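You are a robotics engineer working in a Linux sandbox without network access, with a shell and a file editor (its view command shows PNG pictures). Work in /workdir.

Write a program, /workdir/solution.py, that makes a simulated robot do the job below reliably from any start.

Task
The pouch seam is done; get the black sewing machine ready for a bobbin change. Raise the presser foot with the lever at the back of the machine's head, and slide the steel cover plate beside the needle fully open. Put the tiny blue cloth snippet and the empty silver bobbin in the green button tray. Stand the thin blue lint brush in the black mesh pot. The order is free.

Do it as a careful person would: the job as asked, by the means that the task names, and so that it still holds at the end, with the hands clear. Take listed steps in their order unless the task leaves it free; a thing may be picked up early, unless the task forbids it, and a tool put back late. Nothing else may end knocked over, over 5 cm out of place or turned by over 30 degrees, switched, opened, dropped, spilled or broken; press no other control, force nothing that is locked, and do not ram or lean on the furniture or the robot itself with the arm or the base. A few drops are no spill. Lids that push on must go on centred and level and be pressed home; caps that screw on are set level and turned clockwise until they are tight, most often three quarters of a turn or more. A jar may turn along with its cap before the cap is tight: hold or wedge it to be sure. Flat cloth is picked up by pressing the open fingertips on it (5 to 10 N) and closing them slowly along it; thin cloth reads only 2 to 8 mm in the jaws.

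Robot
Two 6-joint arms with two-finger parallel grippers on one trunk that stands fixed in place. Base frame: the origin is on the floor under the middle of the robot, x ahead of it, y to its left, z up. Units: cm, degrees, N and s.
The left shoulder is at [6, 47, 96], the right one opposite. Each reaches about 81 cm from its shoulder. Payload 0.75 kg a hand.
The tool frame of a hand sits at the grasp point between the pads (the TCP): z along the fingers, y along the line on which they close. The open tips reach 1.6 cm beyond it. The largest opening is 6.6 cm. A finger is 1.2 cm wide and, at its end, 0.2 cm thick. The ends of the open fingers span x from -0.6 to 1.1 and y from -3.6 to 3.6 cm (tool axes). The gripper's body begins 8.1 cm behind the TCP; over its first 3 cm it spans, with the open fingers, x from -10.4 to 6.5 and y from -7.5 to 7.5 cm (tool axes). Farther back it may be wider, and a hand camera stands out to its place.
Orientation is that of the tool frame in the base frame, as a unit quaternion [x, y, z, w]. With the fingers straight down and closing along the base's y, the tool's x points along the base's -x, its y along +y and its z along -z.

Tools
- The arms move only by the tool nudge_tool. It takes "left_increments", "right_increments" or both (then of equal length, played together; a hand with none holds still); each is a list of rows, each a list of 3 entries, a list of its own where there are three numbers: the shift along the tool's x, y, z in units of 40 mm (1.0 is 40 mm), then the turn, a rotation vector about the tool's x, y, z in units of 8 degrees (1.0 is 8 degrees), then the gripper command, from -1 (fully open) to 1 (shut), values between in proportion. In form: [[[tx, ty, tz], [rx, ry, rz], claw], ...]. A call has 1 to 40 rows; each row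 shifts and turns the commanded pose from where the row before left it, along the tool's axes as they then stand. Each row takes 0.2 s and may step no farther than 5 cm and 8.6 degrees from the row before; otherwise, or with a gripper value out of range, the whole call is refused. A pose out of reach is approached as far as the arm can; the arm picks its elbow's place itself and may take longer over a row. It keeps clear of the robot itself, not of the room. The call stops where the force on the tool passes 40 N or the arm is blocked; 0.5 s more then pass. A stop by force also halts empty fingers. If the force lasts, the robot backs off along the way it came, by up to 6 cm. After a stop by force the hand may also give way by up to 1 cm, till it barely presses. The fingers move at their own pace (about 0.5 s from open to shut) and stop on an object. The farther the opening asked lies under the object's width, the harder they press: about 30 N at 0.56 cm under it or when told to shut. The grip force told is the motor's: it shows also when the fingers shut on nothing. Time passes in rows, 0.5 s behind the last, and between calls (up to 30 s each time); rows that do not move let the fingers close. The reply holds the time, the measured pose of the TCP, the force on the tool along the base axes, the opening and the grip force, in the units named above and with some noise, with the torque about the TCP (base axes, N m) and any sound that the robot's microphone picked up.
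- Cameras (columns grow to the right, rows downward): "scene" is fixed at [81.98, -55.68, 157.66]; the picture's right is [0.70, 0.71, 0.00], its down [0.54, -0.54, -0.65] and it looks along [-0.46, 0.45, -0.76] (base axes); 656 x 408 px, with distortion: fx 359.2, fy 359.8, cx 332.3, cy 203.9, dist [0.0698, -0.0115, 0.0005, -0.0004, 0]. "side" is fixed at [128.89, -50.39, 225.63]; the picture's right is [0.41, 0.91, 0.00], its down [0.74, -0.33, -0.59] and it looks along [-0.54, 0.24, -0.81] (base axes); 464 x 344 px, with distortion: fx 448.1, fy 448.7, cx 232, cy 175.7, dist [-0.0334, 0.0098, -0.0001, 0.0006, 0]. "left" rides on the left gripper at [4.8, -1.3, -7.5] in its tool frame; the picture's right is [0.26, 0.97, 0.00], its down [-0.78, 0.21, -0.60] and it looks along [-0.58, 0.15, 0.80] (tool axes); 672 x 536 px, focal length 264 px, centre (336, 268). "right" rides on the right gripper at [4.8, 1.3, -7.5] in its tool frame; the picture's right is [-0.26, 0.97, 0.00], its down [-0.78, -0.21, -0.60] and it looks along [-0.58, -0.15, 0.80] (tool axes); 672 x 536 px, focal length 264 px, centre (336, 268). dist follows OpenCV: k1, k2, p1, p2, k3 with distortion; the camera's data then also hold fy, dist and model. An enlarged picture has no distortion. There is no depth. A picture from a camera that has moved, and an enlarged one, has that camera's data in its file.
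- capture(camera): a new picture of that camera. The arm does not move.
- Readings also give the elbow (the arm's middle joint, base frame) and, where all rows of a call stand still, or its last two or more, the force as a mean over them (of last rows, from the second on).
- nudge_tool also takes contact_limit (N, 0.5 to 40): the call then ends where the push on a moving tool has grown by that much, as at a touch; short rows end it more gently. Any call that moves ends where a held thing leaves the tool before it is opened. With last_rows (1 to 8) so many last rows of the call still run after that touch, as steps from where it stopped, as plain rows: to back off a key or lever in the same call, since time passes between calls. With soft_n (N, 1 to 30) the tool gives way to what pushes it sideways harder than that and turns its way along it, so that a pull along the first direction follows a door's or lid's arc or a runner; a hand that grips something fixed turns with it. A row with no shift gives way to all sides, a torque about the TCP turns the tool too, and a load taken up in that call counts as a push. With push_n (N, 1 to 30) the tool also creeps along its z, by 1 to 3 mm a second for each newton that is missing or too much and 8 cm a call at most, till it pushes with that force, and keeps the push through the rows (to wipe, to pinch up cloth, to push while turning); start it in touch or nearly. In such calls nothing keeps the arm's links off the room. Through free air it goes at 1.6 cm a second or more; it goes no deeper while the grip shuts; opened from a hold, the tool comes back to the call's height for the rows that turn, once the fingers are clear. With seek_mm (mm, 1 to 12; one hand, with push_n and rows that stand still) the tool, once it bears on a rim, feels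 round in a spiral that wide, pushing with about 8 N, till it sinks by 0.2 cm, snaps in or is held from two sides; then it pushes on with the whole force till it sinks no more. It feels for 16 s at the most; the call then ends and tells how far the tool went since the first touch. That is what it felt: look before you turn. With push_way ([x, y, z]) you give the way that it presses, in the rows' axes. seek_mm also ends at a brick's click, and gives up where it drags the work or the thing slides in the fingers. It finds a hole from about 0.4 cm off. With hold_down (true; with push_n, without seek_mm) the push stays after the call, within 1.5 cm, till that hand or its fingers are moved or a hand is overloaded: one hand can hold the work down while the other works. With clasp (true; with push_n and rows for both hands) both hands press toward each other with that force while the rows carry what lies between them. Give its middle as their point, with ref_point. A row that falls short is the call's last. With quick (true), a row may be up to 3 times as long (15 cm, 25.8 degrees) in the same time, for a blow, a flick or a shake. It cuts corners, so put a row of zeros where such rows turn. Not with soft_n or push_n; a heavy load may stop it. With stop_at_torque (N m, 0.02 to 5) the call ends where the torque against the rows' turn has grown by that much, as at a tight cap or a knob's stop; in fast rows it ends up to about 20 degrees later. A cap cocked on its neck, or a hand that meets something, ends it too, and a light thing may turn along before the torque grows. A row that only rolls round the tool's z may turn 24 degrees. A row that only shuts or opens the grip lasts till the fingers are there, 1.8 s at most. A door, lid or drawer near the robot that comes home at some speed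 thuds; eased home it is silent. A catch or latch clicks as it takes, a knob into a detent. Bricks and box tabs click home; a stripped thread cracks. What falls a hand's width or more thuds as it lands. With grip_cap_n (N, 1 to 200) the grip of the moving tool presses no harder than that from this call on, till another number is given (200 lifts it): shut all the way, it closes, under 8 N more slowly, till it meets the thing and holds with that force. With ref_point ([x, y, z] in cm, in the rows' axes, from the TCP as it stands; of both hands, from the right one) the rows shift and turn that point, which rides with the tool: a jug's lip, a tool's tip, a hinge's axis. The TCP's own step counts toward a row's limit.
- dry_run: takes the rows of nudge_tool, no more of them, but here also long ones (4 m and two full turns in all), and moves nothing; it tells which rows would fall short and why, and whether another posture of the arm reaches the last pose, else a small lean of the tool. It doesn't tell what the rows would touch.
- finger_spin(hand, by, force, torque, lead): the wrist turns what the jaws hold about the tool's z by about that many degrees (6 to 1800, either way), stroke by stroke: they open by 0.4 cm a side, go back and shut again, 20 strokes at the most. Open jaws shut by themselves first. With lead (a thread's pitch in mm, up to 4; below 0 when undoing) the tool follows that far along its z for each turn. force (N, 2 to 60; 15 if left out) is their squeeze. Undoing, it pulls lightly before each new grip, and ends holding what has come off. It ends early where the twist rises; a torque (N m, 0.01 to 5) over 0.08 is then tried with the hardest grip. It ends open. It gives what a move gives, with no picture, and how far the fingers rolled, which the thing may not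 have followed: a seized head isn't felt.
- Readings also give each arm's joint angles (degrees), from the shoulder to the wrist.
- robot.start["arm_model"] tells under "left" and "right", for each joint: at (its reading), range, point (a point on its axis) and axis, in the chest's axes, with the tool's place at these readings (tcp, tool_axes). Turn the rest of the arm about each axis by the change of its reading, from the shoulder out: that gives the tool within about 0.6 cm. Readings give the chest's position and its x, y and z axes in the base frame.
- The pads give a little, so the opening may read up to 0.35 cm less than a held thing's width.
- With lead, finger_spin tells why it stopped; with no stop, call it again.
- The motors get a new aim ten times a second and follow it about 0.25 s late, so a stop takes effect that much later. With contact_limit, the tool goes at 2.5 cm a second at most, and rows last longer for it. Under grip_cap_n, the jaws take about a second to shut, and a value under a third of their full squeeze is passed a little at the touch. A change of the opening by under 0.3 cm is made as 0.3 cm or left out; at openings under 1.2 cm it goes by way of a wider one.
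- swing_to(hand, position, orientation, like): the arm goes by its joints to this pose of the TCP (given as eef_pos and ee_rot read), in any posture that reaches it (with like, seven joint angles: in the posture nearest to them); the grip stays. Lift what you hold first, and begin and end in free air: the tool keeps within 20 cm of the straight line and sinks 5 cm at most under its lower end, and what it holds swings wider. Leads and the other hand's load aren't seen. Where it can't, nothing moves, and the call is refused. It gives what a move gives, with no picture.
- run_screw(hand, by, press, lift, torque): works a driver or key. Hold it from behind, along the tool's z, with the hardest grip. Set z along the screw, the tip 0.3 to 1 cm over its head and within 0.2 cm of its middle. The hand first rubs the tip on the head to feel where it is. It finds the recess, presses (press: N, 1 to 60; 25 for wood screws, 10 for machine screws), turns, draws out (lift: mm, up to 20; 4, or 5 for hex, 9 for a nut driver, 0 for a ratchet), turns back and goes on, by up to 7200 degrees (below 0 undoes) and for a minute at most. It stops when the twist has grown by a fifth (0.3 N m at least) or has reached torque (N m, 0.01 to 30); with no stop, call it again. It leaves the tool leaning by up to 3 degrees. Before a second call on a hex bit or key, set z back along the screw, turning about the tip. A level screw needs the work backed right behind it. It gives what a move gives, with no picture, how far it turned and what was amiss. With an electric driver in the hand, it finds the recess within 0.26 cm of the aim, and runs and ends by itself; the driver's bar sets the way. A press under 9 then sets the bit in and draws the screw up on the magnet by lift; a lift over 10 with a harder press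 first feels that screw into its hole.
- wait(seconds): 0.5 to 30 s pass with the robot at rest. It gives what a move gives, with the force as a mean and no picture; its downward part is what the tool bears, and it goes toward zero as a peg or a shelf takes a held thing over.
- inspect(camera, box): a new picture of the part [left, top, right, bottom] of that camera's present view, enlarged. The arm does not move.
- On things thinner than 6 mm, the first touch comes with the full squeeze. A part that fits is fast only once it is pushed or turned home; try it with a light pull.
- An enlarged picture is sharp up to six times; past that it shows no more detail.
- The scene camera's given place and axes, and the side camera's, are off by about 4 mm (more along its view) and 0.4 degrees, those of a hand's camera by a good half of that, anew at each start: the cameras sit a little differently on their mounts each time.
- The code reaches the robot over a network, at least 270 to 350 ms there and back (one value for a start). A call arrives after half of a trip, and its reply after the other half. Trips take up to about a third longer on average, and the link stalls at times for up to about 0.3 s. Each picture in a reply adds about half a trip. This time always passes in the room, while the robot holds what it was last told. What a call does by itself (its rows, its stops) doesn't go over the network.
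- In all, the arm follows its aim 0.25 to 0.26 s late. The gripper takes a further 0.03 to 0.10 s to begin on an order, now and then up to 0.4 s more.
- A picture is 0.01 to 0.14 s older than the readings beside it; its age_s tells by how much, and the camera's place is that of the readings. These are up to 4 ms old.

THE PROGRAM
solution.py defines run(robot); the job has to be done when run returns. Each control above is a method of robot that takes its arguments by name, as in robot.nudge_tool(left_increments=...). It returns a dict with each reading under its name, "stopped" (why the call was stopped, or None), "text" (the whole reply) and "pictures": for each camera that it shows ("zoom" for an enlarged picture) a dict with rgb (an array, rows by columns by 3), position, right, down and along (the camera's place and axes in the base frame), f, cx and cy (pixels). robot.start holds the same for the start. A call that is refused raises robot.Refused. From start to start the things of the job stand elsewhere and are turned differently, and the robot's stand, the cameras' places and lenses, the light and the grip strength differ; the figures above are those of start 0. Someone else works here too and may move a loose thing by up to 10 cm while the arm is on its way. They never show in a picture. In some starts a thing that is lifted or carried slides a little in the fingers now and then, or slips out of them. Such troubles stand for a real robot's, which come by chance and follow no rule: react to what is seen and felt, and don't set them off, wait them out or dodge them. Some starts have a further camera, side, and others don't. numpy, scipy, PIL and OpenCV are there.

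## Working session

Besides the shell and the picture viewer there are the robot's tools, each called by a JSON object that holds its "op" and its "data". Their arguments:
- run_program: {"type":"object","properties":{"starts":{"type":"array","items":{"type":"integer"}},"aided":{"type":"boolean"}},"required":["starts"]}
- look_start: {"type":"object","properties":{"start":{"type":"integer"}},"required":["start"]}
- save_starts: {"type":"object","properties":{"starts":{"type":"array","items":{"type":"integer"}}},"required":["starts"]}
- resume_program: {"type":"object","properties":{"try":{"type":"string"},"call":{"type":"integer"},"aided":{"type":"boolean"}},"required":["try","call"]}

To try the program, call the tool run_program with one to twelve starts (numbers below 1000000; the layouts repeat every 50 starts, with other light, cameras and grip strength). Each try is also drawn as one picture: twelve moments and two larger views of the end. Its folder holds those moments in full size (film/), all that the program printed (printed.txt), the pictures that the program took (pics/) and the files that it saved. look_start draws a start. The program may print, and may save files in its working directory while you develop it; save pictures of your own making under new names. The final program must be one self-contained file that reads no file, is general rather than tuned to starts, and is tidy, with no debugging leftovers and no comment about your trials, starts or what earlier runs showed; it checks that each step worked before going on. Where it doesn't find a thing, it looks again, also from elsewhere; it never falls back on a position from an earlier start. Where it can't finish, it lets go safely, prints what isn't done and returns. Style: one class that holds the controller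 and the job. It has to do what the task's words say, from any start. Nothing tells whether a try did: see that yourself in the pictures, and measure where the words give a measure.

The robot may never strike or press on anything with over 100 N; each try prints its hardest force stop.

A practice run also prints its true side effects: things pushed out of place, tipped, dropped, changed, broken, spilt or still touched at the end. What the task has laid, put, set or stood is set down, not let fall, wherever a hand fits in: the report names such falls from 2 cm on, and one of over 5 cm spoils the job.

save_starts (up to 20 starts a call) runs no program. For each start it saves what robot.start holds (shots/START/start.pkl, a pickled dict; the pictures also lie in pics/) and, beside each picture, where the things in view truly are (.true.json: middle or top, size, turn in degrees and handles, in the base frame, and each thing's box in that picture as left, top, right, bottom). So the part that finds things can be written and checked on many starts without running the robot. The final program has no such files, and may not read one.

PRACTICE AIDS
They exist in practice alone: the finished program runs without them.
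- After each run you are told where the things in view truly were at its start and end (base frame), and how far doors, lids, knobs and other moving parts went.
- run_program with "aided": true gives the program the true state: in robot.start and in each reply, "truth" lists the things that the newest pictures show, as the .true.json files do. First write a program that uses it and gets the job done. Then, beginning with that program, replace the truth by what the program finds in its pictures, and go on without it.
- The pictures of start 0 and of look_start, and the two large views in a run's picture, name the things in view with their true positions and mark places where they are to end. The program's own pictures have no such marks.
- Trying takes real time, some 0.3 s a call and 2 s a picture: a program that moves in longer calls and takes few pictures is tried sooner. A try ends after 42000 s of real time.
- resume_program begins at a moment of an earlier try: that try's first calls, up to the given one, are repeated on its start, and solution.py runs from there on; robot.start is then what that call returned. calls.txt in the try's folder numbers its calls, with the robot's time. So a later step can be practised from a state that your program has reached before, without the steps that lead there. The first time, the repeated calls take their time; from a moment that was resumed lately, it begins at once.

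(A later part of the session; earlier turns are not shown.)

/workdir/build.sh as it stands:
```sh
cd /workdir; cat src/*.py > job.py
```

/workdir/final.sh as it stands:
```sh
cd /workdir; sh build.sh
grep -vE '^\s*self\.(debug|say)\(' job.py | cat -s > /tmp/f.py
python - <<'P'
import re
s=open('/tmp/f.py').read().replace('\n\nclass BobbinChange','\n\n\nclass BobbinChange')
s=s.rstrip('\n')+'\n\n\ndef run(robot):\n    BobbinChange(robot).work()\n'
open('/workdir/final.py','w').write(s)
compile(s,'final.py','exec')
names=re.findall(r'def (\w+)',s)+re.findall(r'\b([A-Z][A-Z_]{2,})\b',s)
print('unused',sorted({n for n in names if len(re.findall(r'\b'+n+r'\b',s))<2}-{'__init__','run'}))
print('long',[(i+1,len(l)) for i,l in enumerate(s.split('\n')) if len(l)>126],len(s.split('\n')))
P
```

{"op": "run_program", "data": {"starts": [432,232,124,95], "aided": true}}

```text
start 432: the program ran to its end; ended at 232 s after 108 calls; force stops 0; side effects: none; picture: runs/057_start432/film.png
truly, at the start (base frame, cm): presser foot lever middle [34.9, 20.3, 83.9], turned to -0.0 degrees (shut 0.0, open 80.0); slide plate middle [40.0, 15.6, 75.9], slid to 0.0 (shut 0.0, open 5.2); cloth snippet middle [37.2, -2.9, 76.0], its own corners [[37.8, -3.7, 75.8], [37.5, -1.6, 75.8], [36.7, -1.5, 76.0], [36.8, -4.0, 76.2]], 100% lying open; button tray middle [44.2, 1.0, 77.1], turned 74.0 degrees; empty bobbin middle [59.7, -11.5, 76.4], turned -68.0 degrees; lint brush middle [37.9, -19.6, 76.2], turned 42.0 degrees; pen pot middle [55.0, -20.9, 80.7], turned 20.0 degrees; foot pressure screw middle [38.2, 20.4, 95.6], turned to 0.0 degrees (shut -180.0, open 180.0); thread take-up lever middle [40.0, 18.7, 92.0], slid to -0.0 (shut -3.5, open 1.2);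 needle bar middle [39.6, 20.1, 86.5], slid to 0.77 (shut -0.3, open 2.9); thread tension dial middle [38.1, 17.8, 86.1], turned to 0.0 degrees (shut -120.0, open 120.0); navy thread spool middle [40.0, 41.8, 96.8], turned 90.0 degrees; presser foot middle [38.4, 20.0, 81.6], slid to -0.0 (shut 0.0, open 1.0); bobbin winder lever middle [36.9, 46.2, 95.4], turned to 0.0 degrees (shut 0.0, open 50.0); winder spindle middle [41.2, 45.8, 95.0], turned to 0.0 degrees (shut 0.0, open 360.0); button middle [40.8, -1.0, 76.4], turned -69.0 degrees
truly, at the end (base frame, cm): presser foot lever middle [34.9, 20.3, 83.9], turned to -0.0 degrees (shut 0.0, open 80.0); slide plate middle [40.0, 15.6, 75.9], slid to 0.0 (shut 0.0, open 5.2); cloth snippet middle [37.2, -2.9, 76.0], its own corners [[37.8, -3.7, 75.8], [37.5, -1.6, 75.8], [36.7, -1.5, 76.0], [36.8, -4.0, 76.2]], 100% lying open; button tray middle [44.2, 1.0, 77.1], turned 74.0 degrees; empty bobbin middle [60.9, -11.2, 76.4], turned -55.0 degrees; lint brush middle [37.9, -19.6, 76.2], turned 42.0 degrees; pen pot middle [55.0, -20.9, 80.7], turned 20.0 degrees; table leaf middle [42.9, -15.1, 74.9], turned to -0.0 degrees (shut 0.0, open 119.0); button middle [46.1, -2.9, 76.4], turned 69.0 degrees; button middle [46.7, -0.5, 76.4], turned 106.0 degrees; button middle [43.8, -2.2, 76.4], turned -180.0 degrees; button middle [47.6, 2.3, 76.4], turned 143.0 degrees; button middle [44.4, 0.2, 76.4], turned -143.0 degrees; button middle [45.1, 2.4, 76.4], turned -106.0 degrees; button middle [40.8, -1.0, 76.4], turned -69.0 degrees; button middle [42.1, 1.2, 76.4], turned -32.0 degrees
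truly, parts that move: presser foot lever turns from 0 (shut) to 80 (open) degrees: -0 at the start, -0 to -0 on the way, -0 at the end; slide plate slides from 0 (shut) to 52 (open) mm: 0 at the start, 0 to 0 on the way, 0 at the end; foot pressure screw turns from -180 (shut) to 180 (open) degrees: 0 at the start, 0 to 0 on the way, 0 at the end; thread take-up lever slides from -35 (shut) to 12 (open) mm: -0 at the start, -0 to -0 on the way, -0 at the end; needle bar slides from -3 (shut) to 29 (open) mm: 7.7 at the start, 7.7 to 7.7 on the way, 7.7 at the end; thread tension dial turns from -120 (shut) to 120 (open) degrees: 0 at the start, 0 to 0 on the way, 0 at the end; presser foot slides from 0 (shut) to 10 (open) mm: -0 at the start, -0 to -0 on the way, -0 at the end; bobbin winder lever turns from 0 (shut) to 50 (open) degrees: 0 at the start, 0 to 0 on the way, 0 at the end
bank 12 lean -49 room 1.0 True 1.79 [59.7, -11.5, 76.4] [([60.2, -12.0, 82.6], 11)]
bank 17 lean -52 room 0.5 True 1.81 [60.5, -11.5, 76.4] [([60.8, -11.7, 82.2], 8)]
(-17,) no grip
(12, -12) no grip
(6, -6) no grip

start 232: the program ran to its end; ended at 324 s after 178 calls; force stops 0; side effects: none; picture: runs/057_start232/film.png
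truly, at the start (base frame, cm): presser foot lever middle [34.9, 20.3, 83.9], turned to -0.0 degrees (shut 0.0, open 80.0); slide plate middle [40.0, 15.6, 75.9], slid to 0.0 (shut 0.0, open 5.2); cloth snippet middle [37.2, -2.9, 76.0], its own corners [[37.8, -3.7, 75.8], [37.5, -1.6, 75.8], [36.7, -1.5, 76.0], [36.8, -4.0, 76.2]], 100% lying open; button tray middle [44.2, 1.0, 77.1], turned 74.0 degrees; empty bobbin middle [59.7, -11.5, 76.4], turned -68.0 degrees; lint brush middle [37.9, -19.6, 76.2], turned 42.0 degrees; pen pot middle [55.0, -20.9, 80.7], turned 20.0 degrees; foot pressure screw middle [38.2, 20.4, 95.6], turned to 0.0 degrees (shut -180.0, open 180.0); thread take-up lever middle [40.0, 18.7, 92.0], slid to -0.0 (shut -3.5, open 1.2); needle bar middle [39.6, 20.1, 86.5], slid to 0.77 (shut -0.3, open 2.9); thread tension dial middle [38.1, 17.8, 86.1], turned to 0.0 degrees (shut -120.0, open 120.0); navy thread spool middle [40.0, 41.8, 96.8], turned 90.0 degrees; presser foot middle [38.4, 20.0, 81.6], slid to -0.0 (shut 0.0, open 1.0); bobbin winder lever middle [36.9, 46.2, 95.4], turned to 0.0 degrees (shut 0.0, open 50.0); winder spindle middle [41.2, 45.8, 95.0], turned to 0.0 degrees (shut 0.0, open 360.0); button middle [40.8, -1.0, 76.4], turned -69.0 degrees
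truly, at the end (base frame, cm): presser foot lever middle [34.9, 20.3, 83.9], turned to -0.0 degrees (shut 0.0, open 80.0); slide plate middle [40.0, 15.6, 75.9], slid to 0.0 (shut 0.0, open 5.2); cloth snippet middle [37.2, -2.9, 76.0], its own corners [[37.8, -3.7, 75.8], [37.5, -1.6, 75.8], [36.7, -1.5, 76.0], [36.8, -4.0, 76.2]], 100% lying open; button tray middle [44.2, 1.0, 77.1], turned 74.0 degrees; empty bobbin middle [59.9, -11.0, 76.4], turned -54.0 degrees; lint brush middle [37.9, -19.6, 76.2], turned 42.0 degrees; pen pot middle [55.0, -20.9, 80.7], turned 20.0 degrees; button middle [46.1, -2.9, 76.4], turned 69.0 degrees; button middle [46.7, -0.5, 76.4], turned 106.0 degrees; table leaf middle [42.9, -15.1, 74.9], turned to -0.0 degrees (shut 0.0, open 119.0); button middle [47.6, 2.3, 76.4], turned 143.0 degrees; button middle [43.8, -2.2, 76.4], turned -180.0 degrees; button middle [44.4, 0.2, 76.4], turned -143.0 degrees; button middle [45.1, 2.4, 76.4], turned -106.0 degrees; button middle [40.8, -1.0, 76.4], turned -69.0 degrees; button middle [42.1, 1.2, 76.4], turned -32.0 degrees
truly, parts that move: presser foot lever turns from 0 (shut) to 80 (open) degrees: -0 at the start, -0 to -0 on the way, -0 at the end; slide plate slides from 0 (shut) to 52 (open) mm: 0 at the start, 0 to 0 on the way, 0 at the end; foot pressure screw turns from -180 (shut) to 180 (open) degrees: 0 at the start, 0 to 0 on the way, 0 at the end; thread take-up lever slides from -35 (shut) to 12 (open) mm: -0 at the start, -0 to -0 on the way, -0 at the end; needle bar slides from -3 (shut) to 29 (open) mm: 7.7 at the start, 7.7 to 7.7 on the way, 7.7 at the end; thread tension dial turns from -120 (shut) to 120 (open) degrees: 0 at the start, 0 to 0 on the way,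 0 at the end; presser foot slides from 0 (shut) to 10 (open) mm: -0 at the start, -0 to -0 on the way, -0 at the end; bobbin winder lever turns from 0 (shut) to 50 (open) degrees: 0 at the start, 0 to 0 on the way, 0 at the end
bank 12 lean -49 room 1.0 True 1.88 [59.7, -11.5, 76.4] [([59.7, -11.6, 82.6], 13)]
bank 17 lean -47 room 0.8 True 1.8 [59.6, -11.2, 76.4] [([59.7, -11.1, 82.8], 17)]
bank -17 lean -19 room 0.1 True 1.81 [59.7, -11.1, 76.4] [([59.7, -11.4, 82.7], 20)]
bank 12 lean -49 room 1.0 True 1.81 [59.7, -11.4, 76.4] [([59.8, -11.5, 82.4], 11)]
bank -6 lean -20 room 0.2 True 1.91 [59.9, -11.2, 76.4] [([59.9, -11.2, 82.6], 6)]

start 124: the program ran to its end; ended at 344 s after 182 calls; force stops 0; side effects: none; picture: runs/057_start124/film.png
truly, at the start (base frame, cm): presser foot lever middle [34.9, 25.3, 83.9], turned to -0.0 degrees (shut 0.0, open 80.0); slide plate middle [40.0, 20.6, 75.9], slid to 0.0 (shut 0.0, open 5.2); cloth snippet middle [37.2, 2.1, 76.0], its own corners [[37.8, 1.3, 75.8], [37.5, 3.4, 75.8], [36.7, 3.5, 76.0], [36.8, 1.0, 76.2]], 100% lying open; button tray middle [48.8, 7.9, 77.2], turned -13.0 degrees; empty bobbin middle [57.9, -5.7, 76.4], turned 118.0 degrees; lint brush middle [41.0, -10.2, 76.2], turned -150.0 degrees; pen pot middle [56.4, -15.0, 80.7], turned -34.0 degrees; foot pressure screw middle [38.2, 25.4, 95.6], turned to 0.0 degrees (shut -180.0, open 180.0); thread take-up lever middle [40.0, 23.7, 92.0], slid to -0.0 (shut -3.5, open 1.2); thread tension dial middle [38.1, 22.8, 86.1], turned to 0.0 degrees (shut -120.0, open 120.0); needle bar middle [39.6, 25.1, 86.5], slid to 0.77 (shut -0.3, open 2.9); table leaf middle [42.9, -10.1, 74.9], turned to -0.0 degrees (shut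 0.0, open 119.0); pink bobbin middle [29.9, -20.0, 76.4], turned 90.0 degrees; presser foot middle [38.4, 25.0, 81.6], slid to -0.0 (shut 0.0, open 1.0); button middle [45.1, 5.8, 76.4], turned -18.0 degrees; navy thread spool middle [40.0, 46.8, 96.8], turned 90.0 degrees
truly, at the end (base frame, cm): presser foot lever middle [34.9, 25.3, 83.9], turned to -0.0 degrees (shut 0.0, open 80.0); slide plate middle [40.0, 20.6, 75.9], slid to 0.0 (shut 0.0, open 5.2); cloth snippet middle [37.2, 2.1, 76.0], its own corners [[37.8, 1.3, 75.8], [37.5, 3.4, 75.8], [36.7, 3.5, 76.0], [36.8, 1.0, 76.2]], 100% lying open; button tray middle [48.8, 7.9, 77.2], turned -13.0 degrees; empty bobbin middle [58.7, -4.0, 76.4], turned 106.0 degrees; lint brush middle [41.0, -10.2, 76.2], turned -150.0 degrees; pen pot middle [56.4, -15.1, 80.7], turned -34.0 degrees; button middle [50.2, 4.6, 76.4], turned 56.0 degrees; button middle [50.2, 7.1, 76.4], turned 167.0 degrees; button middle [47.4, 5.3, 76.4], turned 19.0 degrees; button middle [52.3, 9.7, 76.5], turned -82.0 degrees; button middle [48.0, 7.6, 76.4], turned 130.0 degrees; button middle [45.0, 5.8, 76.4], turned -18.0 degrees; table leaf middle [42.9, -10.1, 74.9], turned to -0.0 degrees (shut 0.0, open 119.0); button middle [48.8, 10.0, 76.4], turned -119.0 degrees; button middle [45.6, 8.1, 76.4], turned 93.0 degrees
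truly, parts that move: presser foot lever turns from 0 (shut) to 80 (open) degrees: -0 at the start, -0 to -0 on the way, -0 at the end; slide plate slides from 0 (shut) to 52 (open) mm: 0 at the start, 0 to 0 on the way, 0 at the end; foot pressure screw turns from -180 (shut) to 180 (open) degrees: 0 at the start, 0 to 0 on the way, 0 at the end; thread take-up lever slides from -35 (shut) to 12 (open) mm: -0 at the start, -0 to -0 on the way, -0 at the end; thread tension dial turns from -120 (shut) to 120 (open) degrees: 0 at the start, 0 to 0 on the way, 0 at the end; needle bar slides from -3 (shut) to 29 (open) mm: 7.7 at the start, 7.7 to 7.7 on the way, 7.7 at the end; table leaf turns from 0 (shut) to 119 (open) degrees: -0 at the start, -0 to -0 on the way, -0 at the end; presser foot slides from 0 (shut) to 10 (open) mm: -0 at the start, -0 to -0 on the way, -0 at the end
bank 0 lean -55 room 0.5 True 1.82 [57.9, -5.7, 76.4] [([58.2, -5.6, 82.7], 1)]
bank 17 lean -47 room 0.8 True 1.82 [58.1, -5.6, 76.4] [([58.0, -5.5, 82.7], 18)]
bank -17 lean -47 room 0.7 True 1.82 [58.0, -4.7, 76.4] [([58.2, -4.6, 83.1], 19)]
bank 12 lean -44 room 0.6 True 1.82 [58.5, -4.8, 76.4] [([58.3, -4.5, 82.6], 11)]
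bank 6 lean -55 room 0.0 True 1.82 [58.5, -4.3, 76.4] [([58.6, -4.3, 82.2], 5)]

start 95: the program ran to its end; ended at 334 s after 182 calls; force stops 0; side effects: none; picture: runs/057_start95/film.png
truly, at the start (base frame, cm): presser foot lever middle [34.9, 25.3, 83.9], turned to -0.0 degrees (shut 0.0, open 80.0); slide plate middle [40.0, 20.6, 75.9], slid to 0.0 (shut 0.0, open 5.2); cloth snippet middle [37.2, 2.1, 76.0], its own corners [[37.8, 1.3, 75.8], [37.5, 3.4, 75.8], [36.7, 3.5, 76.0], [36.8, 1.0, 76.2]], 100% lying open; button tray middle [49.2, -6.1, 77.1], turned 106.0 degrees; empty bobbin middle [59.1, -9.4, 76.4], turned -151.0 degrees; lint brush middle [30.6, 0.7, 76.2], turned -68.0 degrees; pen pot middle [53.6, -26.5, 80.7], turned 8.0 degrees; foot pressure screw middle [38.2, 25.4, 95.6], turned to 0.0 degrees (shut -180.0, open 180.0); thread take-up lever middle [40.0, 23.7, 92.0], slid to -0.0 (shut -3.5, open 1.2); thread tension dial middle [38.1, 22.8, 86.1], turned to 0.0 degrees (shut -120.0, open 120.0); needle bar middle [39.6, 25.1, 86.5], slid to 0.77 (shut -0.3, open 2.9); pink bobbin middle [26.5, -20.0, 76.4], turned 90.0 degrees; presser foot middle [38.4, 25.0, 81.6], slid to -0.0 (shut 0.0, open 1.0); button middle [45.9, -3.9, 76.4], turned 37.0 degrees; table leaf middle [42.9, -10.1, 74.9], turned to -0.0 degrees (shut 0.0, open 119.0); button middle [47.4, -7.1, 76.4], turned 0.0 degrees
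truly, at the end (base frame, cm): presser foot lever middle [34.9, 25.3, 83.9], turned to -0.0 degrees (shut 0.0, open 80.0); slide plate middle [40.0, 20.6, 75.9], slid to 0.0 (shut 0.0, open 5.2); cloth snippet middle [37.2, 2.1, 76.0], its own corners [[37.8, 1.3, 75.8], [37.5, 3.4, 75.8], [36.7, 3.5, 76.0], [36.8, 1.0, 76.2]], 100% lying open; button tray middle [49.2, -6.1, 77.1], turned 106.0 degrees; empty bobbin middle [59.0, -8.5, 76.4], turned -157.0 degrees; lint brush middle [30.6, 0.7, 76.2], turned -68.0 degrees; pen pot middle [53.6, -26.5, 80.7], turned 8.0 degrees; button middle [52.9, -8.3, 76.4], turned 101.0 degrees; button middle [52.1, -6.0, 76.4], turned 138.0 degrees; button middle [50.6, -9.0, 76.4], turned -148.0 degrees; button middle [51.4, -3.2, 76.4], turned 175.0 degrees; button middle [49.8, -6.7, 76.4], turned -111.0 degrees; button middle [49.2, -4.5, 76.4], turned -74.0 degrees; button middle [47.4, -9.6, 76.4], turned -37.0 degrees; button middle [47.4, -7.1, 76.4], turned 0.0 degrees; button middle [45.9, -3.9, 76.4], turned 37.0 degrees
truly, parts that move: presser foot lever turns from 0 (shut) to 80 (open) degrees: -0 at the start, -0 to -0 on the way, -0 at the end; slide plate slides from 0 (shut) to 52 (open) mm: 0 at the start, 0 to 0 on the way, 0 at the end; foot pressure screw turns from -180 (shut) to 180 (open) degrees: 0 at the start, 0 to 0 on the way, 0 at the end; thread take-up lever slides from -35 (shut) to 12 (open) mm: -0 at the start, -0 to -0 on the way, -0 at the end; thread tension dial turns from -120 (shut) to 120 (open) degrees: 0 at the start, 0 to 0 on the way, 0 at the end; needle bar slides from -3 (shut) to 29 (open) mm: 7.7 at the start, 7.7 to 7.7 on the way, 7.7 at the end; presser foot slides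 from 0 (shut) to 10 (open) mm: -0 at the start, -0 to -0 on the way, -0 at the end; table leaf turns from 0 (shut) to 119 (open) degrees: -0 at the start, -0 to -0 on the way, -0 at the end
bank 6 lean -25 room 1.1 True 1.82 [59.1, -9.4, 76.4] [([59.1, -9.6, 82.3], 6)]
bank 17 lean -24 room 1.4 True 1.82 [59.1, -9.3, 76.4] [([59.2, -9.2, 82.2], 12)]
bank -17 lean 19 room 1.6 True 1.79 [59.0, -9.2, 76.4] [([58.9, -8.9, 82.4], 12)]
bank 12 lean -24 room 1.3 True 1.82 [59.0, -8.7, 76.4] [([59.0, -8.8, 82.6], 10)]
bank 6 lean -25 room 1.1 True 1.82 [59.0, -8.6, 76.4] [([58.9, -8.6, 82.3], 5)]
```

```bash
cd /workdir && cp final_v5.py solution.py
```

```text
(no output)
```

```bash
cd /workdir && sh final.sh && cp final.py solution.py && cp final.py final_v6.py && wc solution.py && diff final_v5.py final_v6.py
```

```text
unused ['CHAIN_APPROX_NONE', 'INTER_NEAREST', 'MORPH_CLOSE', 'MORPH_ELLIPSE', 'MORPH_OPEN', 'RETR_EXTERNAL', 'TM_CCORR_NORMED', 'WARP_INVERSE_MAP']
long [] 1649
 1648 10160 89663 solution.py
40a41,46
> # How far the line of the jaws may slope with both fingertips still under the bobbin's upper flange.
> BOBBIN_BANKS = (0, -6, 6, -12, 12, -17, 17)
> 
> # The jaws close on the bobbin by these openings, so that a poor grip can't flick it away.
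> BOBBIN_CLOSING = (2.4, 2.05, 1.7, 1.35)
> 
1316a1323,1324
>         if name == "bobbin":
>             self.jaws(arm, *BOBBIN_CLOSING)
1444c1452
<         """The grip on the bobbin, if it may be at the lean that the tray will need."""
---
>         """The grip on the bobbin, lower and deeper if banked, and if it may be at the lean that the tray will need."""
1446c1454
<         for heading, bank, lean in itertools.product(range(0, 360, 15), (0, -12, 12, -22, 22), range(-30, 56, 5)):
---
>         for heading, bank, lean in itertools.product(range(0, 360, 15), BOBBIN_BANKS, range(-30, 56, 5)):
1449,1451c1457,1459
<             level = TOP + (0.05 if bank else 0.2)
<             pose = self.grip_pose(self.things["bobbin"].place, axes, level, OPENING["bobbin"] - 0.6)
<             options.append(self.option(abs(lean) / 90 + abs(bank) / 10 + tipping, pose))
---
>             level, point = (TOP + 0.05, PAD) if bank else (TOP + 0.2, PINCH)
>             pose = self.grip_pose(self.things["bobbin"].place, axes, level, OPENING["bobbin"] - 0.6, point)
>             options.append(self.option(abs(lean) / 90 + abs(bank) / 8 + tipping, pose))
1475c1483,1486
<                 return False
---
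>                 if self.longest_span == STRETCHED_SPAN:
>                     return False
>                 self.longest_span = STRETCHED_SPAN
>                 continue
1621c1632
<         for _ in range(3):
---
>         for span in (EASY_SPAN, STRETCHED_SPAN, STRETCHED_SPAN):
1624a1636
>                 self.longest_span = span
1630d1641
<             self.longest_span = STRETCHED_SPAN
```

{"op": "run_program", "data": {"starts": [532,524,527,545,518,582]}}

```text
start 532: the program ran to its end; ended at 1302 s after 659 calls; force stops 4, the hardest at 40 N; side effects: none; picture: runs/058_start532/film.png
truly, at the start (base frame, cm): presser foot lever middle [34.9, 20.3, 83.9], turned to -0.0 degrees (shut 0.0, open 80.0); slide plate middle [40.0, 15.6, 75.9], slid to 0.0 (shut 0.0, open 5.2); cloth snippet middle [37.2, -2.9, 76.0], its own corners [[37.8, -3.7, 75.8], [37.5, -1.6, 75.8], [36.7, -1.5, 76.0], [36.8, -4.0, 76.2]], 100% lying open; button tray middle [44.2, 1.0, 77.1], turned 74.0 degrees; empty bobbin middle [59.7, -11.5, 76.4], turned -68.0 degrees; lint brush middle [37.9, -19.6, 76.2], turned 42.0 degrees; pen pot middle [55.0, -20.9, 80.7], turned 20.0 degrees; foot pressure screw middle [38.2, 20.4, 95.6], turned to 0.0 degrees (shut -180.0, open 180.0); thread take-up lever middle [40.0, 18.7, 92.0], slid to -0.0 (shut -3.5, open 1.2); thread tension dial middle [38.1, 17.8, 86.1], turned to 0.0 degrees (shut -120.0, open 120.0); needle bar middle [39.6, 20.1, 86.5], slid to 0.77 (shut -0.3, open 2.9); presser foot middle [38.4, 20.0, 81.6], slid to -0.0 (shut 0.0, open 1.0); navy thread spool middle [40.0, 41.8, 96.8], turned 90.0 degrees; button middle [40.8, -1.0, 76.4], turned -69.0 degrees; button middle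 [43.8, -2.2, 76.4], turned -180.0 degrees; button middle [42.1, 1.2, 76.4], turned -32.0 degrees
truly, at the end (base frame, cm): presser foot lever middle [33.0, 20.3, 88.2], turned to 80.0 degrees (shut 0.0, open 80.0); slide plate middle [40.0, 10.7, 75.9], slid to 4.94 (shut 0.0, open 5.2); cloth snippet middle [44.6, 2.0, 76.7], its own corners [[44.6, 1.4, 76.2], [44.5, 2.3, 76.2], [44.1, 2.7, 76.9], [44.1, 1.3, 77.2]], 70% lying open; button tray middle [45.7, 0.9, 77.1], turned 72.0 degrees; empty bobbin middle [46.5, 2.6, 77.1], turned 9.0 degrees; lint brush middle [55.9, -21.4, 82.6], turned -25.0 degrees; pen pot middle [55.0, -20.9, 80.7], turned 20.0 degrees; hand crank middle [40.0, 59.8, 95.6], turned to -0.0 degrees (shut 0.0, open 360.0); bobbin winder lever middle [36.9, 46.2, 95.4], turned to 0.0 degrees (shut 0.0, open 50.0); hand wheel middle [40.0, 51.9, 90.3], turned to -0.0 degrees (shut 0.0, open 360.0); pink thread spool middle [29.5, 83.0, 77.9], turned 90.0 degrees; pink bobbin middle [34.0, -29.0, 76.4], turned 90.0 degrees; winder spindle middle [41.2, 45.8, 95.0], turned to 0.0 degrees (shut 0.0, open 360.0); navy thread spool middle [40.0, 41.8, 96.8], turned 90.0 degrees; black thread spool middle [27.9, 92.4, 77.9], turned 90.0 degrees; white thread spool middle [32.2, 89.4, 77.9], turned 90.0 degrees
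truly, parts that move: presser foot lever turns from 0 (shut) to 80 (open) degrees: -0 at the start, -0 to 80 on the way, 80 at the end; slide plate slides from 0 (shut) to 52 (open) mm: 0 at the start, 0 to 52 on the way, 49.4 at the end; foot pressure screw turns from -180 (shut) to 180 (open) degrees: 0 at the start, 0 to 0 on the way, 0 at the end; thread take-up lever slides from -35 (shut) to 12 (open) mm: -0 at the start, -0 to -0 on the way, -0 at the end; thread tension dial turns from -120 (shut) to 120 (open) degrees: 0 at the start, 0 to 1.3 on the way, 1.3 at the end; needle bar slides from -3 (shut) to 29 (open) mm: 7.7 at the start, 7.7 to 7.7 on the way, 7.7 at the end; presser foot slides from 0 (shut) to 10 (open) mm: -0 at the start, -0 to 8.3 on the way, 8.3 at the end; table leaf turns from 0 (shut) to 119 (open) degrees: -0 at the start, -0 to -0 on the way, -0 at the end
Not done: put the snippet in the tray

start 524: the program ran to its end; ended at 412 s after 198 calls; force stops 0; side effects: none; picture: runs/058_start524/film.png
truly, at the start (base frame, cm): presser foot lever middle [34.9, 25.3, 83.9], turned to -0.0 degrees (shut 0.0, open 80.0); slide plate middle [40.0, 20.6, 75.9], slid to 0.0 (shut 0.0, open 5.2); cloth snippet middle [37.2, 2.1, 76.0], its own corners [[37.8, 1.3, 75.8], [37.5, 3.4, 75.8], [36.7, 3.5, 76.0], [36.8, 1.0, 76.2]], 100% lying open; button tray middle [48.8, 7.9, 77.2], turned -13.0 degrees; empty bobbin middle [57.9, -5.7, 76.4], turned 118.0 degrees; lint brush middle [41.0, -10.2, 76.2], turned -150.0 degrees; pen pot middle [56.4, -15.0, 80.7], turned -34.0 degrees; foot pressure screw middle [38.2, 25.4, 95.6], turned to 0.0 degrees (shut -180.0, open 180.0); thread take-up lever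 middle [40.0, 23.7, 92.0], slid to -0.0 (shut -3.5, open 1.2); needle bar middle [39.6, 25.1, 86.5], slid to 0.77 (shut -0.3, open 2.9); thread tension dial middle [38.1, 22.8, 86.1], turned to 0.0 degrees (shut -120.0, open 120.0); navy thread spool middle [40.0, 46.8, 96.8], turned 90.0 degrees; bobbin winder lever middle [36.9, 51.2, 95.4], turned to 0.0 degrees (shut 0.0, open 50.0); presser foot middle [38.4, 25.0, 81.6], slid to -0.0 (shut 0.0, open 1.0); winder spindle middle [41.2, 50.8, 95.0], turned to 0.0 degrees (shut 0.0, open 360.0); pink bobbin middle [29.9, -20.0, 76.4], turned 90.0 degrees
truly, at the end (base frame, cm): presser foot lever middle [33.0, 25.3, 88.2], turned to 80.0 degrees (shut 0.0, open 80.0); slide plate middle [40.0, 15.4, 75.9], slid to 5.2 (shut 0.0, open 5.2); cloth snippet middle [48.8, 7.9, 76.9], its own corners [[48.9, 8.7, 76.8], [48.4, 7.6, 76.7], [48.2, 7.0, 77.2], [49.5, 8.0, 76.3]], 68% lying open; button tray middle [48.8, 7.9, 77.2], turned -13.0 degrees; empty bobbin middle [49.6, 10.2, 77.2], turned -177.0 degrees; lint brush middle [56.5, -13.9, 82.6], turned 102.0 degrees; pen pot middle [56.4, -15.0, 80.7], turned -34.0 degrees; hand crank middle [40.0, 64.8, 95.6], turned to -0.0 degrees (shut 0.0, open 360.0); bobbin winder lever middle [36.9, 51.2, 95.4], turned to 0.0 degrees (shut 0.0, open 50.0); hand wheel middle [40.0, 56.9, 90.3], turned to -0.0 degrees (shut 0.0, open 360.0); winder spindle middle [41.2, 50.8, 95.0], turned to 0.0 degrees (shut 0.0, open 360.0); navy thread spool middle [40.0, 46.8, 96.8], turned 90.0 degrees; pink thread spool middle [29.5, 88.0, 77.9], turned 90.0 degrees
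truly, parts that move: presser foot lever turns from 0 (shut) to 80 (open) degrees: -0 at the start, -0 to 80 on the way, 80 at the end; slide plate slides from 0 (shut) to 52 (open) mm: 0 at the start, 0 to 52 on the way, 52 at the end; foot pressure screw turns from -180 (shut) to 180 (open) degrees: 0 at the start, 0 to 0 on the way, 0 at the end; thread take-up lever slides from -35 (shut) to 12 (open) mm: -0 at the start, -0 to -0 on the way, -0 at the end; needle bar slides from -3 (shut) to 29 (open) mm: 7.7 at the start, 7.7 to 7.7 on the way, 7.7 at the end; thread tension dial turns from -120 (shut) to 120 (open) degrees: 0 at the start, 0 to 0 on the way, 0 at the end; bobbin winder lever turns from 0 (shut) to 50 (open) degrees: 0 at the start, 0 to 0 on the way, 0 at the end; presser foot slides from 0 (shut) to 10 (open) mm: -0 at the start, -0 to 8.3 on the way, 8.3 at the end
All done.

start 527: the program ran to its end; ended at 455 s after 212 calls; force stops 0; side effects: none; picture: runs/058_start527/film.png
truly, at the start (base frame, cm): presser foot lever middle [34.9, 25.3, 83.9], turned to -0.0 degrees (shut 0.0, open 80.0); slide plate middle [40.0, 20.6, 75.9], slid to 0.0 (shut 0.0, open 5.2); cloth snippet middle [37.2, 2.1, 76.0], its own corners [[37.8, 1.3, 75.8], [37.5, 3.4, 75.8], [36.7, 3.5, 76.0], [36.8, 1.0, 76.2]], 100% lying open; button tray middle [53.5, -7.9, 77.1], turned -92.0 degrees; empty bobbin middle [57.1, -26.4, 76.4], turned 61.0 degrees; lint brush middle [32.1, -14.4, 76.2], turned -33.0 degrees; pen pot middle [49.5, -28.4, 80.7], turned 97.0 degrees; foot pressure screw middle [38.2, 25.4, 95.6], turned to 0.0 degrees (shut -180.0, open 180.0); thread take-up lever middle [40.0, 23.7, 92.0], slid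 to -0.0 (shut -3.5, open 1.2); thread tension dial middle [38.1, 22.8, 86.1], turned to 0.0 degrees (shut -120.0, open 120.0); needle bar middle [39.6, 25.1, 86.5], slid to 0.77 (shut -0.3, open 2.9); presser foot middle [38.4, 25.0, 81.6], slid to -0.0 (shut 0.0, open 1.0); table leaf middle [42.9, -10.1, 74.9], turned to -0.0 degrees (shut 0.0, open 119.0); button middle [50.5, -10.0, 76.4], turned -23.0 degrees; button middle [50.7, -7.1, 76.4], turned -60.0 degrees; button middle [50.7, -4.6, 76.4], turned -97.0 degrees
truly, at the end (base frame, cm): presser foot lever middle [33.0, 25.3, 88.2], turned to 80.0 degrees (shut 0.0, open 80.0); slide plate middle [40.0, 15.4, 75.9], slid to 5.2 (shut 0.0, open 5.2); cloth snippet middle [54.0, -7.5, 76.9], its own corners [[54.4, -7.7, 76.4], [54.2, -7.8, 76.7], [54.5, -7.5, 77.4], [54.2, -6.7, 77.0]], 50% lying open; button tray middle [53.5, -7.9, 77.1], turned -92.0 degrees; empty bobbin middle [55.6, -8.2, 77.1], turned -102.0 degrees; lint brush middle [49.2, -28.2, 83.7], turned 38.0 degrees; pen pot middle [49.5, -28.4, 80.7], turned 97.0 degrees; hand crank middle [40.0, 64.8, 95.6], turned to -0.0 degrees (shut 0.0, open 360.0); bobbin winder lever middle [36.9, 51.2, 95.4], turned to 0.0 degrees (shut 0.0, open 50.0); hand wheel middle [40.0, 56.9, 90.3], turned to -0.0 degrees (shut 0.0, open 360.0); winder spindle middle [41.2, 50.8, 95.0], turned to 0.0 degrees (shut 0.0, open 360.0); navy thread spool middle [40.0, 46.8, 96.8], turned 90.0 degrees; pink bobbin middle [34.0, -29.0, 76.4], turned 90.0 degrees; pink thread spool middle [29.5, 88.0, 77.9], turned 90.0 degrees
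truly, parts that move: presser foot lever turns from 0 (shut) to 80 (open) degrees: -0 at the start, -0 to 80 on the way, 80 at the end; slide plate slides from 0 (shut) to 52 (open) mm: 0 at the start, 0 to 52 on the way, 52 at the end; foot pressure screw turns from -180 (shut) to 180 (open) degrees: 0 at the start, 0 to 0 on the way, 0 at the end; thread take-up lever slides from -35 (shut) to 12 (open) mm: -0 at the start, -0 to -0 on the way, -0 at the end; thread tension dial turns from -120 (shut) to 120 (open) degrees: 0 at the start, 0 to 0 on the way, 0 at the end; needle bar slides from -3 (shut) to 29 (open) mm: 7.7 at the start, 7.7 to 7.7 on the way, 7.7 at the end; presser foot slides from 0 (shut) to 10 (open) mm: -0 at the start, -0 to 8.3 on the way, 8.3 at the end; table leaf turns from 0 (shut) to 119 (open) degrees: -0 at the start, -0 to -0 on the way, -0 at the end
All done.

start 545: the program ran to its end; ended at 445 s after 206 calls; force stops 0; side effects: none; picture: runs/058_start545/film.png
truly, at the start (base frame, cm): presser foot lever middle [34.9, 25.3, 83.9], turned to -0.0 degrees (shut 0.0, open 80.0); slide plate middle [40.0, 20.6, 75.9], slid to 0.0 (shut 0.0, open 5.2); cloth snippet middle [37.2, 2.1, 76.0], its own corners [[37.8, 1.3, 75.8], [37.5, 3.4, 75.8], [36.7, 3.5, 76.0], [36.8, 1.0, 76.2]], 100% lying open; button tray middle [49.2, -6.1, 77.1], turned 106.0 degrees; empty bobbin middle [59.1, -9.4, 76.4], turned -151.0 degrees; lint brush middle [30.6, 0.7, 76.2], turned -68.0 degrees; pen pot middle [53.6, -26.5, 80.7], turned 8.0 degrees; foot pressure screw middle [38.2, 25.4, 95.6], turned to 0.0 degrees (shut -180.0, open 180.0); thread take-up lever middle [40.0, 23.7, 92.0], slid to -0.0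 (shut -3.5, open 1.2); thread tension dial middle [38.1, 22.8, 86.1], turned to 0.0 degrees (shut -120.0, open 120.0); pink bobbin middle [26.5, -20.0, 76.4], turned 90.0 degrees; needle bar middle [39.6, 25.1, 86.5], slid to 0.77 (shut -0.3, open 2.9); table leaf middle [42.9, -10.1, 74.9], turned to -0.0 degrees (shut 0.0, open 119.0); button middle [47.4, -9.6, 76.4], turned -37.0 degrees; button middle [45.9, -3.9, 76.4], turned 37.0 degrees; button middle [47.4, -7.1, 76.4], turned 0.0 degrees
truly, at the end (base frame, cm): presser foot lever middle [33.0, 25.3, 88.2], turned to 80.0 degrees (shut 0.0, open 80.0); slide plate middle [40.0, 15.4, 75.9], slid to 5.2 (shut 0.0, open 5.2); cloth snippet middle [51.0, -4.6, 76.6], its own corners [[50.9, -4.5, 77.2], [50.9, -5.2, 77.0], [50.8, -5.5, 76.2], [50.6, -4.0, 76.2]], 43% lying open; button tray middle [49.2, -6.1, 77.1], turned 106.0 degrees; empty bobbin middle [51.2, -5.5, 77.5], turned 161.0 degrees; lint brush middle [53.6, -26.5, 83.7], turned -81.0 degrees; pen pot middle [53.6, -26.5, 80.7], turned 8.0 degrees; hand crank middle [40.0, 64.8, 95.6], turned to -0.0 degrees (shut 0.0, open 360.0); bobbin winder lever middle [36.9, 51.2, 95.4], turned to 0.0 degrees (shut 0.0, open 50.0); hand wheel middle [40.0, 56.9, 90.3], turned to -0.0 degrees (shut 0.0, open 360.0); winder spindle middle [41.2, 50.8, 95.0], turned to 0.0 degrees (shut 0.0, open 360.0); navy thread spool middle [40.0, 46.8, 96.8], turned 90.0 degrees; pink thread spool middle [29.5, 88.0, 77.9], turned 90.0 degrees
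truly, parts that move: presser foot lever turns from 0 (shut) to 80 (open) degrees: -0 at the start, -0 to 80 on the way, 80 at the end; slide plate slides from 0 (shut) to 52 (open) mm: 0 at the start, 0 to 52 on the way, 52 at the end; foot pressure screw turns from -180 (shut) to 180 (open) degrees: 0 at the start, 0 to 0 on the way, 0 at the end; thread take-up lever slides from -35 (shut) to 12 (open) mm: -0 at the start, -0 to -0 on the way, -0 at the end; thread tension dial turns from -120 (shut) to 120 (open) degrees: 0 at the start, 0 to 0 on the way, 0 at the end; needle bar slides from -3 (shut) to 29 (open) mm: 7.7 at the start, 7.7 to 7.7 on the way, 7.7 at the end; table leaf turns from 0 (shut) to 119 (open) degrees: -0 at the start, -0 to -0 on the way, -0 at the end; hand crank turns from 0 (shut) to 360 (open) degrees: -0 at the start, -0 to -0 on the way, -0 at the end
All done.

start 518: the program ran to its end; ended at 420 s after 205 calls; force stops 0; side effects: none; picture: runs/058_start518/film.png
truly, at the start (base frame, cm): presser foot lever middle [39.9, 20.3, 83.9], turned to -0.0 degrees (shut 0.0, open 80.0); slide plate middle [45.0, 15.6, 75.9], slid to 0.0 (shut 0.0, open 5.2); cloth snippet middle [42.2, -2.8, 76.0], its own corners [[42.8, -3.7, 75.8], [42.5, -1.6, 75.8], [41.7, -1.5, 76.0], [41.8, -4.0, 76.2]], 100% lying open; button tray middle [61.4, -7.9, 77.1], turned -19.0 degrees; empty bobbin middle [59.2, -16.8, 76.4], turned -17.0 degrees; lint brush middle [37.3, -11.7, 76.2], turned 36.0 degrees; pen pot middle [56.7, -25.7, 80.7], turned -79.0 degrees; foot pressure screw middle [43.2, 20.4, 95.6], turned to 0.0 degrees (shut -180.0, open 180.0); thread take-up lever middle [45.0, 18.7, 92.0],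 slid to -0.0 (shut -3.5, open 1.2); thread tension dial middle [43.1, 17.8, 86.1], turned to 0.0 degrees (shut -120.0, open 120.0); needle bar middle [44.6, 20.1, 86.5], slid to 0.77 (shut -0.3, open 2.9); presser foot middle [43.4, 20.0, 81.6], slid to -0.0 (shut 0.0, open 1.0); navy thread spool middle [45.0, 41.8, 96.8], turned 90.0 degrees; pink bobbin middle [39.0, -28.4, 76.4], turned 90.0 degrees; table leaf middle [47.9, -15.1, 74.9], turned to -0.0 degrees (shut 0.0, open 119.0); bobbin winder lever middle [41.8, 46.2, 95.4], turned to 0.0 degrees (shut 0.0, open 50.0)
truly, at the end (base frame, cm): presser foot lever middle [38.0, 20.3, 88.2], turned to 80.0 degrees (shut 0.0, open 80.0); slide plate middle [45.0, 10.4, 75.9], slid to 5.2 (shut 0.0, open 5.2); cloth snippet middle [62.5, -7.6, 76.9], its own corners [[63.1, -7.2, 77.3], [62.0, -7.0, 76.6], [61.2, -7.3, 76.6], [63.4, -8.1, 76.6]], 90% lying open; button tray middle [61.4, -7.9, 77.1], turned -19.0 degrees; empty bobbin middle [60.8, -9.2, 77.1], turned 52.0 degrees; lint brush middle [56.8, -24.8, 82.6], turned 87.0 degrees; pen pot middle [56.9, -25.8, 80.7], turned -80.0 degrees; hand crank middle [45.0, 59.8, 95.6], turned to -0.0 degrees (shut 0.0, open 360.0); pink thread spool middle [34.5, 83.0, 77.9], turned 90.0 degrees; pink bobbin middle [39.0, -28.4, 76.4], turned 90.0 degrees; bobbin winder lever middle [41.8, 46.2, 95.4], turned to 0.0 degrees (shut 0.0, open 50.0); hand wheel middle [45.0, 51.9, 90.3], turned to -0.0 degrees (shut 0.0, open 360.0); black thread spool middle [32.9, 92.4, 77.9], turned 90.0 degrees
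truly, parts that move: presser foot lever turns from 0 (shut) to 80 (open) degrees: -0 at the start, -0 to 80 on the way, 80 at the end; slide plate slides from 0 (shut) to 52 (open) mm: 0 at the start, 0 to 52 on the way, 52 at the end; foot pressure screw turns from -180 (shut) to 180 (open) degrees: 0 at the start, 0 to 0 on the way, 0 at the end; thread take-up lever slides from -35 (shut) to 12 (open) mm: -0 at the start, -0 to -0 on the way, -0 at the end; thread tension dial turns from -120 (shut) to 120 (open) degrees: 0 at the start, 0 to 0 on the way, 0 at the end; needle bar slides from -3 (shut) to 29 (open) mm: 7.7 at the start, 7.7 to 7.7 on the way, 7.7 at the end; presser foot slides from 0 (shut) to 10 (open) mm: -0 at the start, -0 to 8.3 on the way, 8.3 at the end; table leaf turns from 0 (shut) to 119 (open) degrees: -0 at the start, -0 to -0 on the way, -0 at the end
All done.

start 582: the program ran to its end; ended at 550 s after 267 calls; force stops 0; side effects: none; picture: runs/058_start582/film.png
truly, at the start (base frame, cm): presser foot lever middle [34.9, 20.3, 83.9], turned to -0.0 degrees (shut 0.0, open 80.0); slide plate middle [40.0, 15.6, 75.9], slid to 0.0 (shut 0.0, open 5.2); cloth snippet middle [37.2, -2.9, 76.0], its own corners [[37.8, -3.7, 75.8], [37.5, -1.6, 75.8], [36.7, -1.5, 76.0], [36.8, -4.0, 76.2]], 100% lying open; button tray middle [44.2, 1.0, 77.1], turned 74.0 degrees; empty bobbin middle [59.7, -11.5, 76.4], turned -68.0 degrees; lint brush middle [37.9, -19.6, 76.2], turned 42.0 degrees; pen pot middle [55.0, -20.9, 80.7], turned 20.0 degrees; foot pressure screw middle [38.2, 20.4, 95.6], turned to 0.0 degrees (shut -180.0, open 180.0); thread take-up lever middle [40.0, 18.7, 92.0], slid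 to -0.0 (shut -3.5, open 1.2); thread tension dial middle [38.1, 17.8, 86.1], turned to 0.0 degrees (shut -120.0, open 120.0); needle bar middle [39.6, 20.1, 86.5], slid to 0.77 (shut -0.3, open 2.9); presser foot middle [38.4, 20.0, 81.6], slid to -0.0 (shut 0.0, open 1.0); navy thread spool middle [40.0, 41.8, 96.8], turned 90.0 degrees; bobbin winder lever middle [36.9, 46.2, 95.4], turned to 0.0 degrees (shut 0.0, open 50.0); button middle [42.6, 4.6, 76.4], turned 5.0 degrees; winder spindle middle [41.2, 45.8, 95.0], turned to 0.0 degrees (shut 0.0, open 360.0)
truly, at the end (base frame, cm): presser foot lever middle [33.0, 20.3, 88.2], turned to 80.0 degrees (shut 0.0, open 80.0); slide plate middle [40.0, 10.4, 75.9], slid to 5.2 (shut 0.0, open 5.2); cloth snippet middle [44.7, 0.0, 77.0], its own corners [[45.0, 0.4, 77.1], [44.5, 0.5, 76.8], [43.9, -0.2, 76.6], [45.2, -0.5, 76.6]], 65% lying open; button tray middle [45.6, 0.6, 77.1], turned 75.0 degrees; empty bobbin middle [45.8, 2.4, 77.1], turned 34.0 degrees; lint brush middle [56.8, -22.2, 83.3], turned -32.0 degrees; pen pot middle [55.0, -20.9, 80.7], turned 20.0 degrees; hand crank middle [40.0, 59.8, 95.6], turned to -0.0 degrees (shut 0.0, open 360.0); bobbin winder lever middle [36.9, 46.2, 95.4], turned to 0.0 degrees (shut 0.0, open 50.0); pink thread spool middle [29.5, 83.0, 77.9], turned 90.0 degrees; hand wheel middle [40.0, 51.9, 90.3], turned to -0.0 degrees (shut 0.0, open 360.0); pink bobbin middle [34.0, -29.0, 76.4], turned 90.0 degrees; winder spindle middle [41.2, 45.8, 95.0], turned to 0.0 degrees (shut 0.0, open 360.0); black thread spool middle [27.9, 92.4, 77.9], turned 90.0 degrees; white thread spool middle [32.2, 89.4, 77.9], turned 90.0 degrees; navy thread spool middle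 [40.0, 41.8, 96.8], turned 90.0 degrees
truly, parts that move: presser foot lever turns from 0 (shut) to 80 (open) degrees: -0 at the start, -0 to 80 on the way, 80 at the end; slide plate slides from 0 (shut) to 52 (open) mm: 0 at the start, 0 to 52 on the way, 52 at the end; foot pressure screw turns from -180 (shut) to 180 (open) degrees: 0 at the start, 0 to 0 on the way, 0 at the end; thread take-up lever slides from -35 (shut) to 12 (open) mm: -0 at the start, -0 to -0 on the way, -0 at the end; thread tension dial turns from -120 (shut) to 120 (open) degrees: 0 at the start, 0 to 0 on the way, 0 at the end; needle bar slides from -3 (shut) to 29 (open) mm: 7.7 at the start, 7.7 to 7.7 on the way, 7.7 at the end; presser foot slides from 0 (shut) to 10 (open) mm: -0 at the start, -0 to 8.3 on the way, 8.3 at the end; bobbin winder lever turns from 0 (shut) to 50 (open) degrees: 0 at the start, 0 to 0 on the way, 0 at the end
All done.
```

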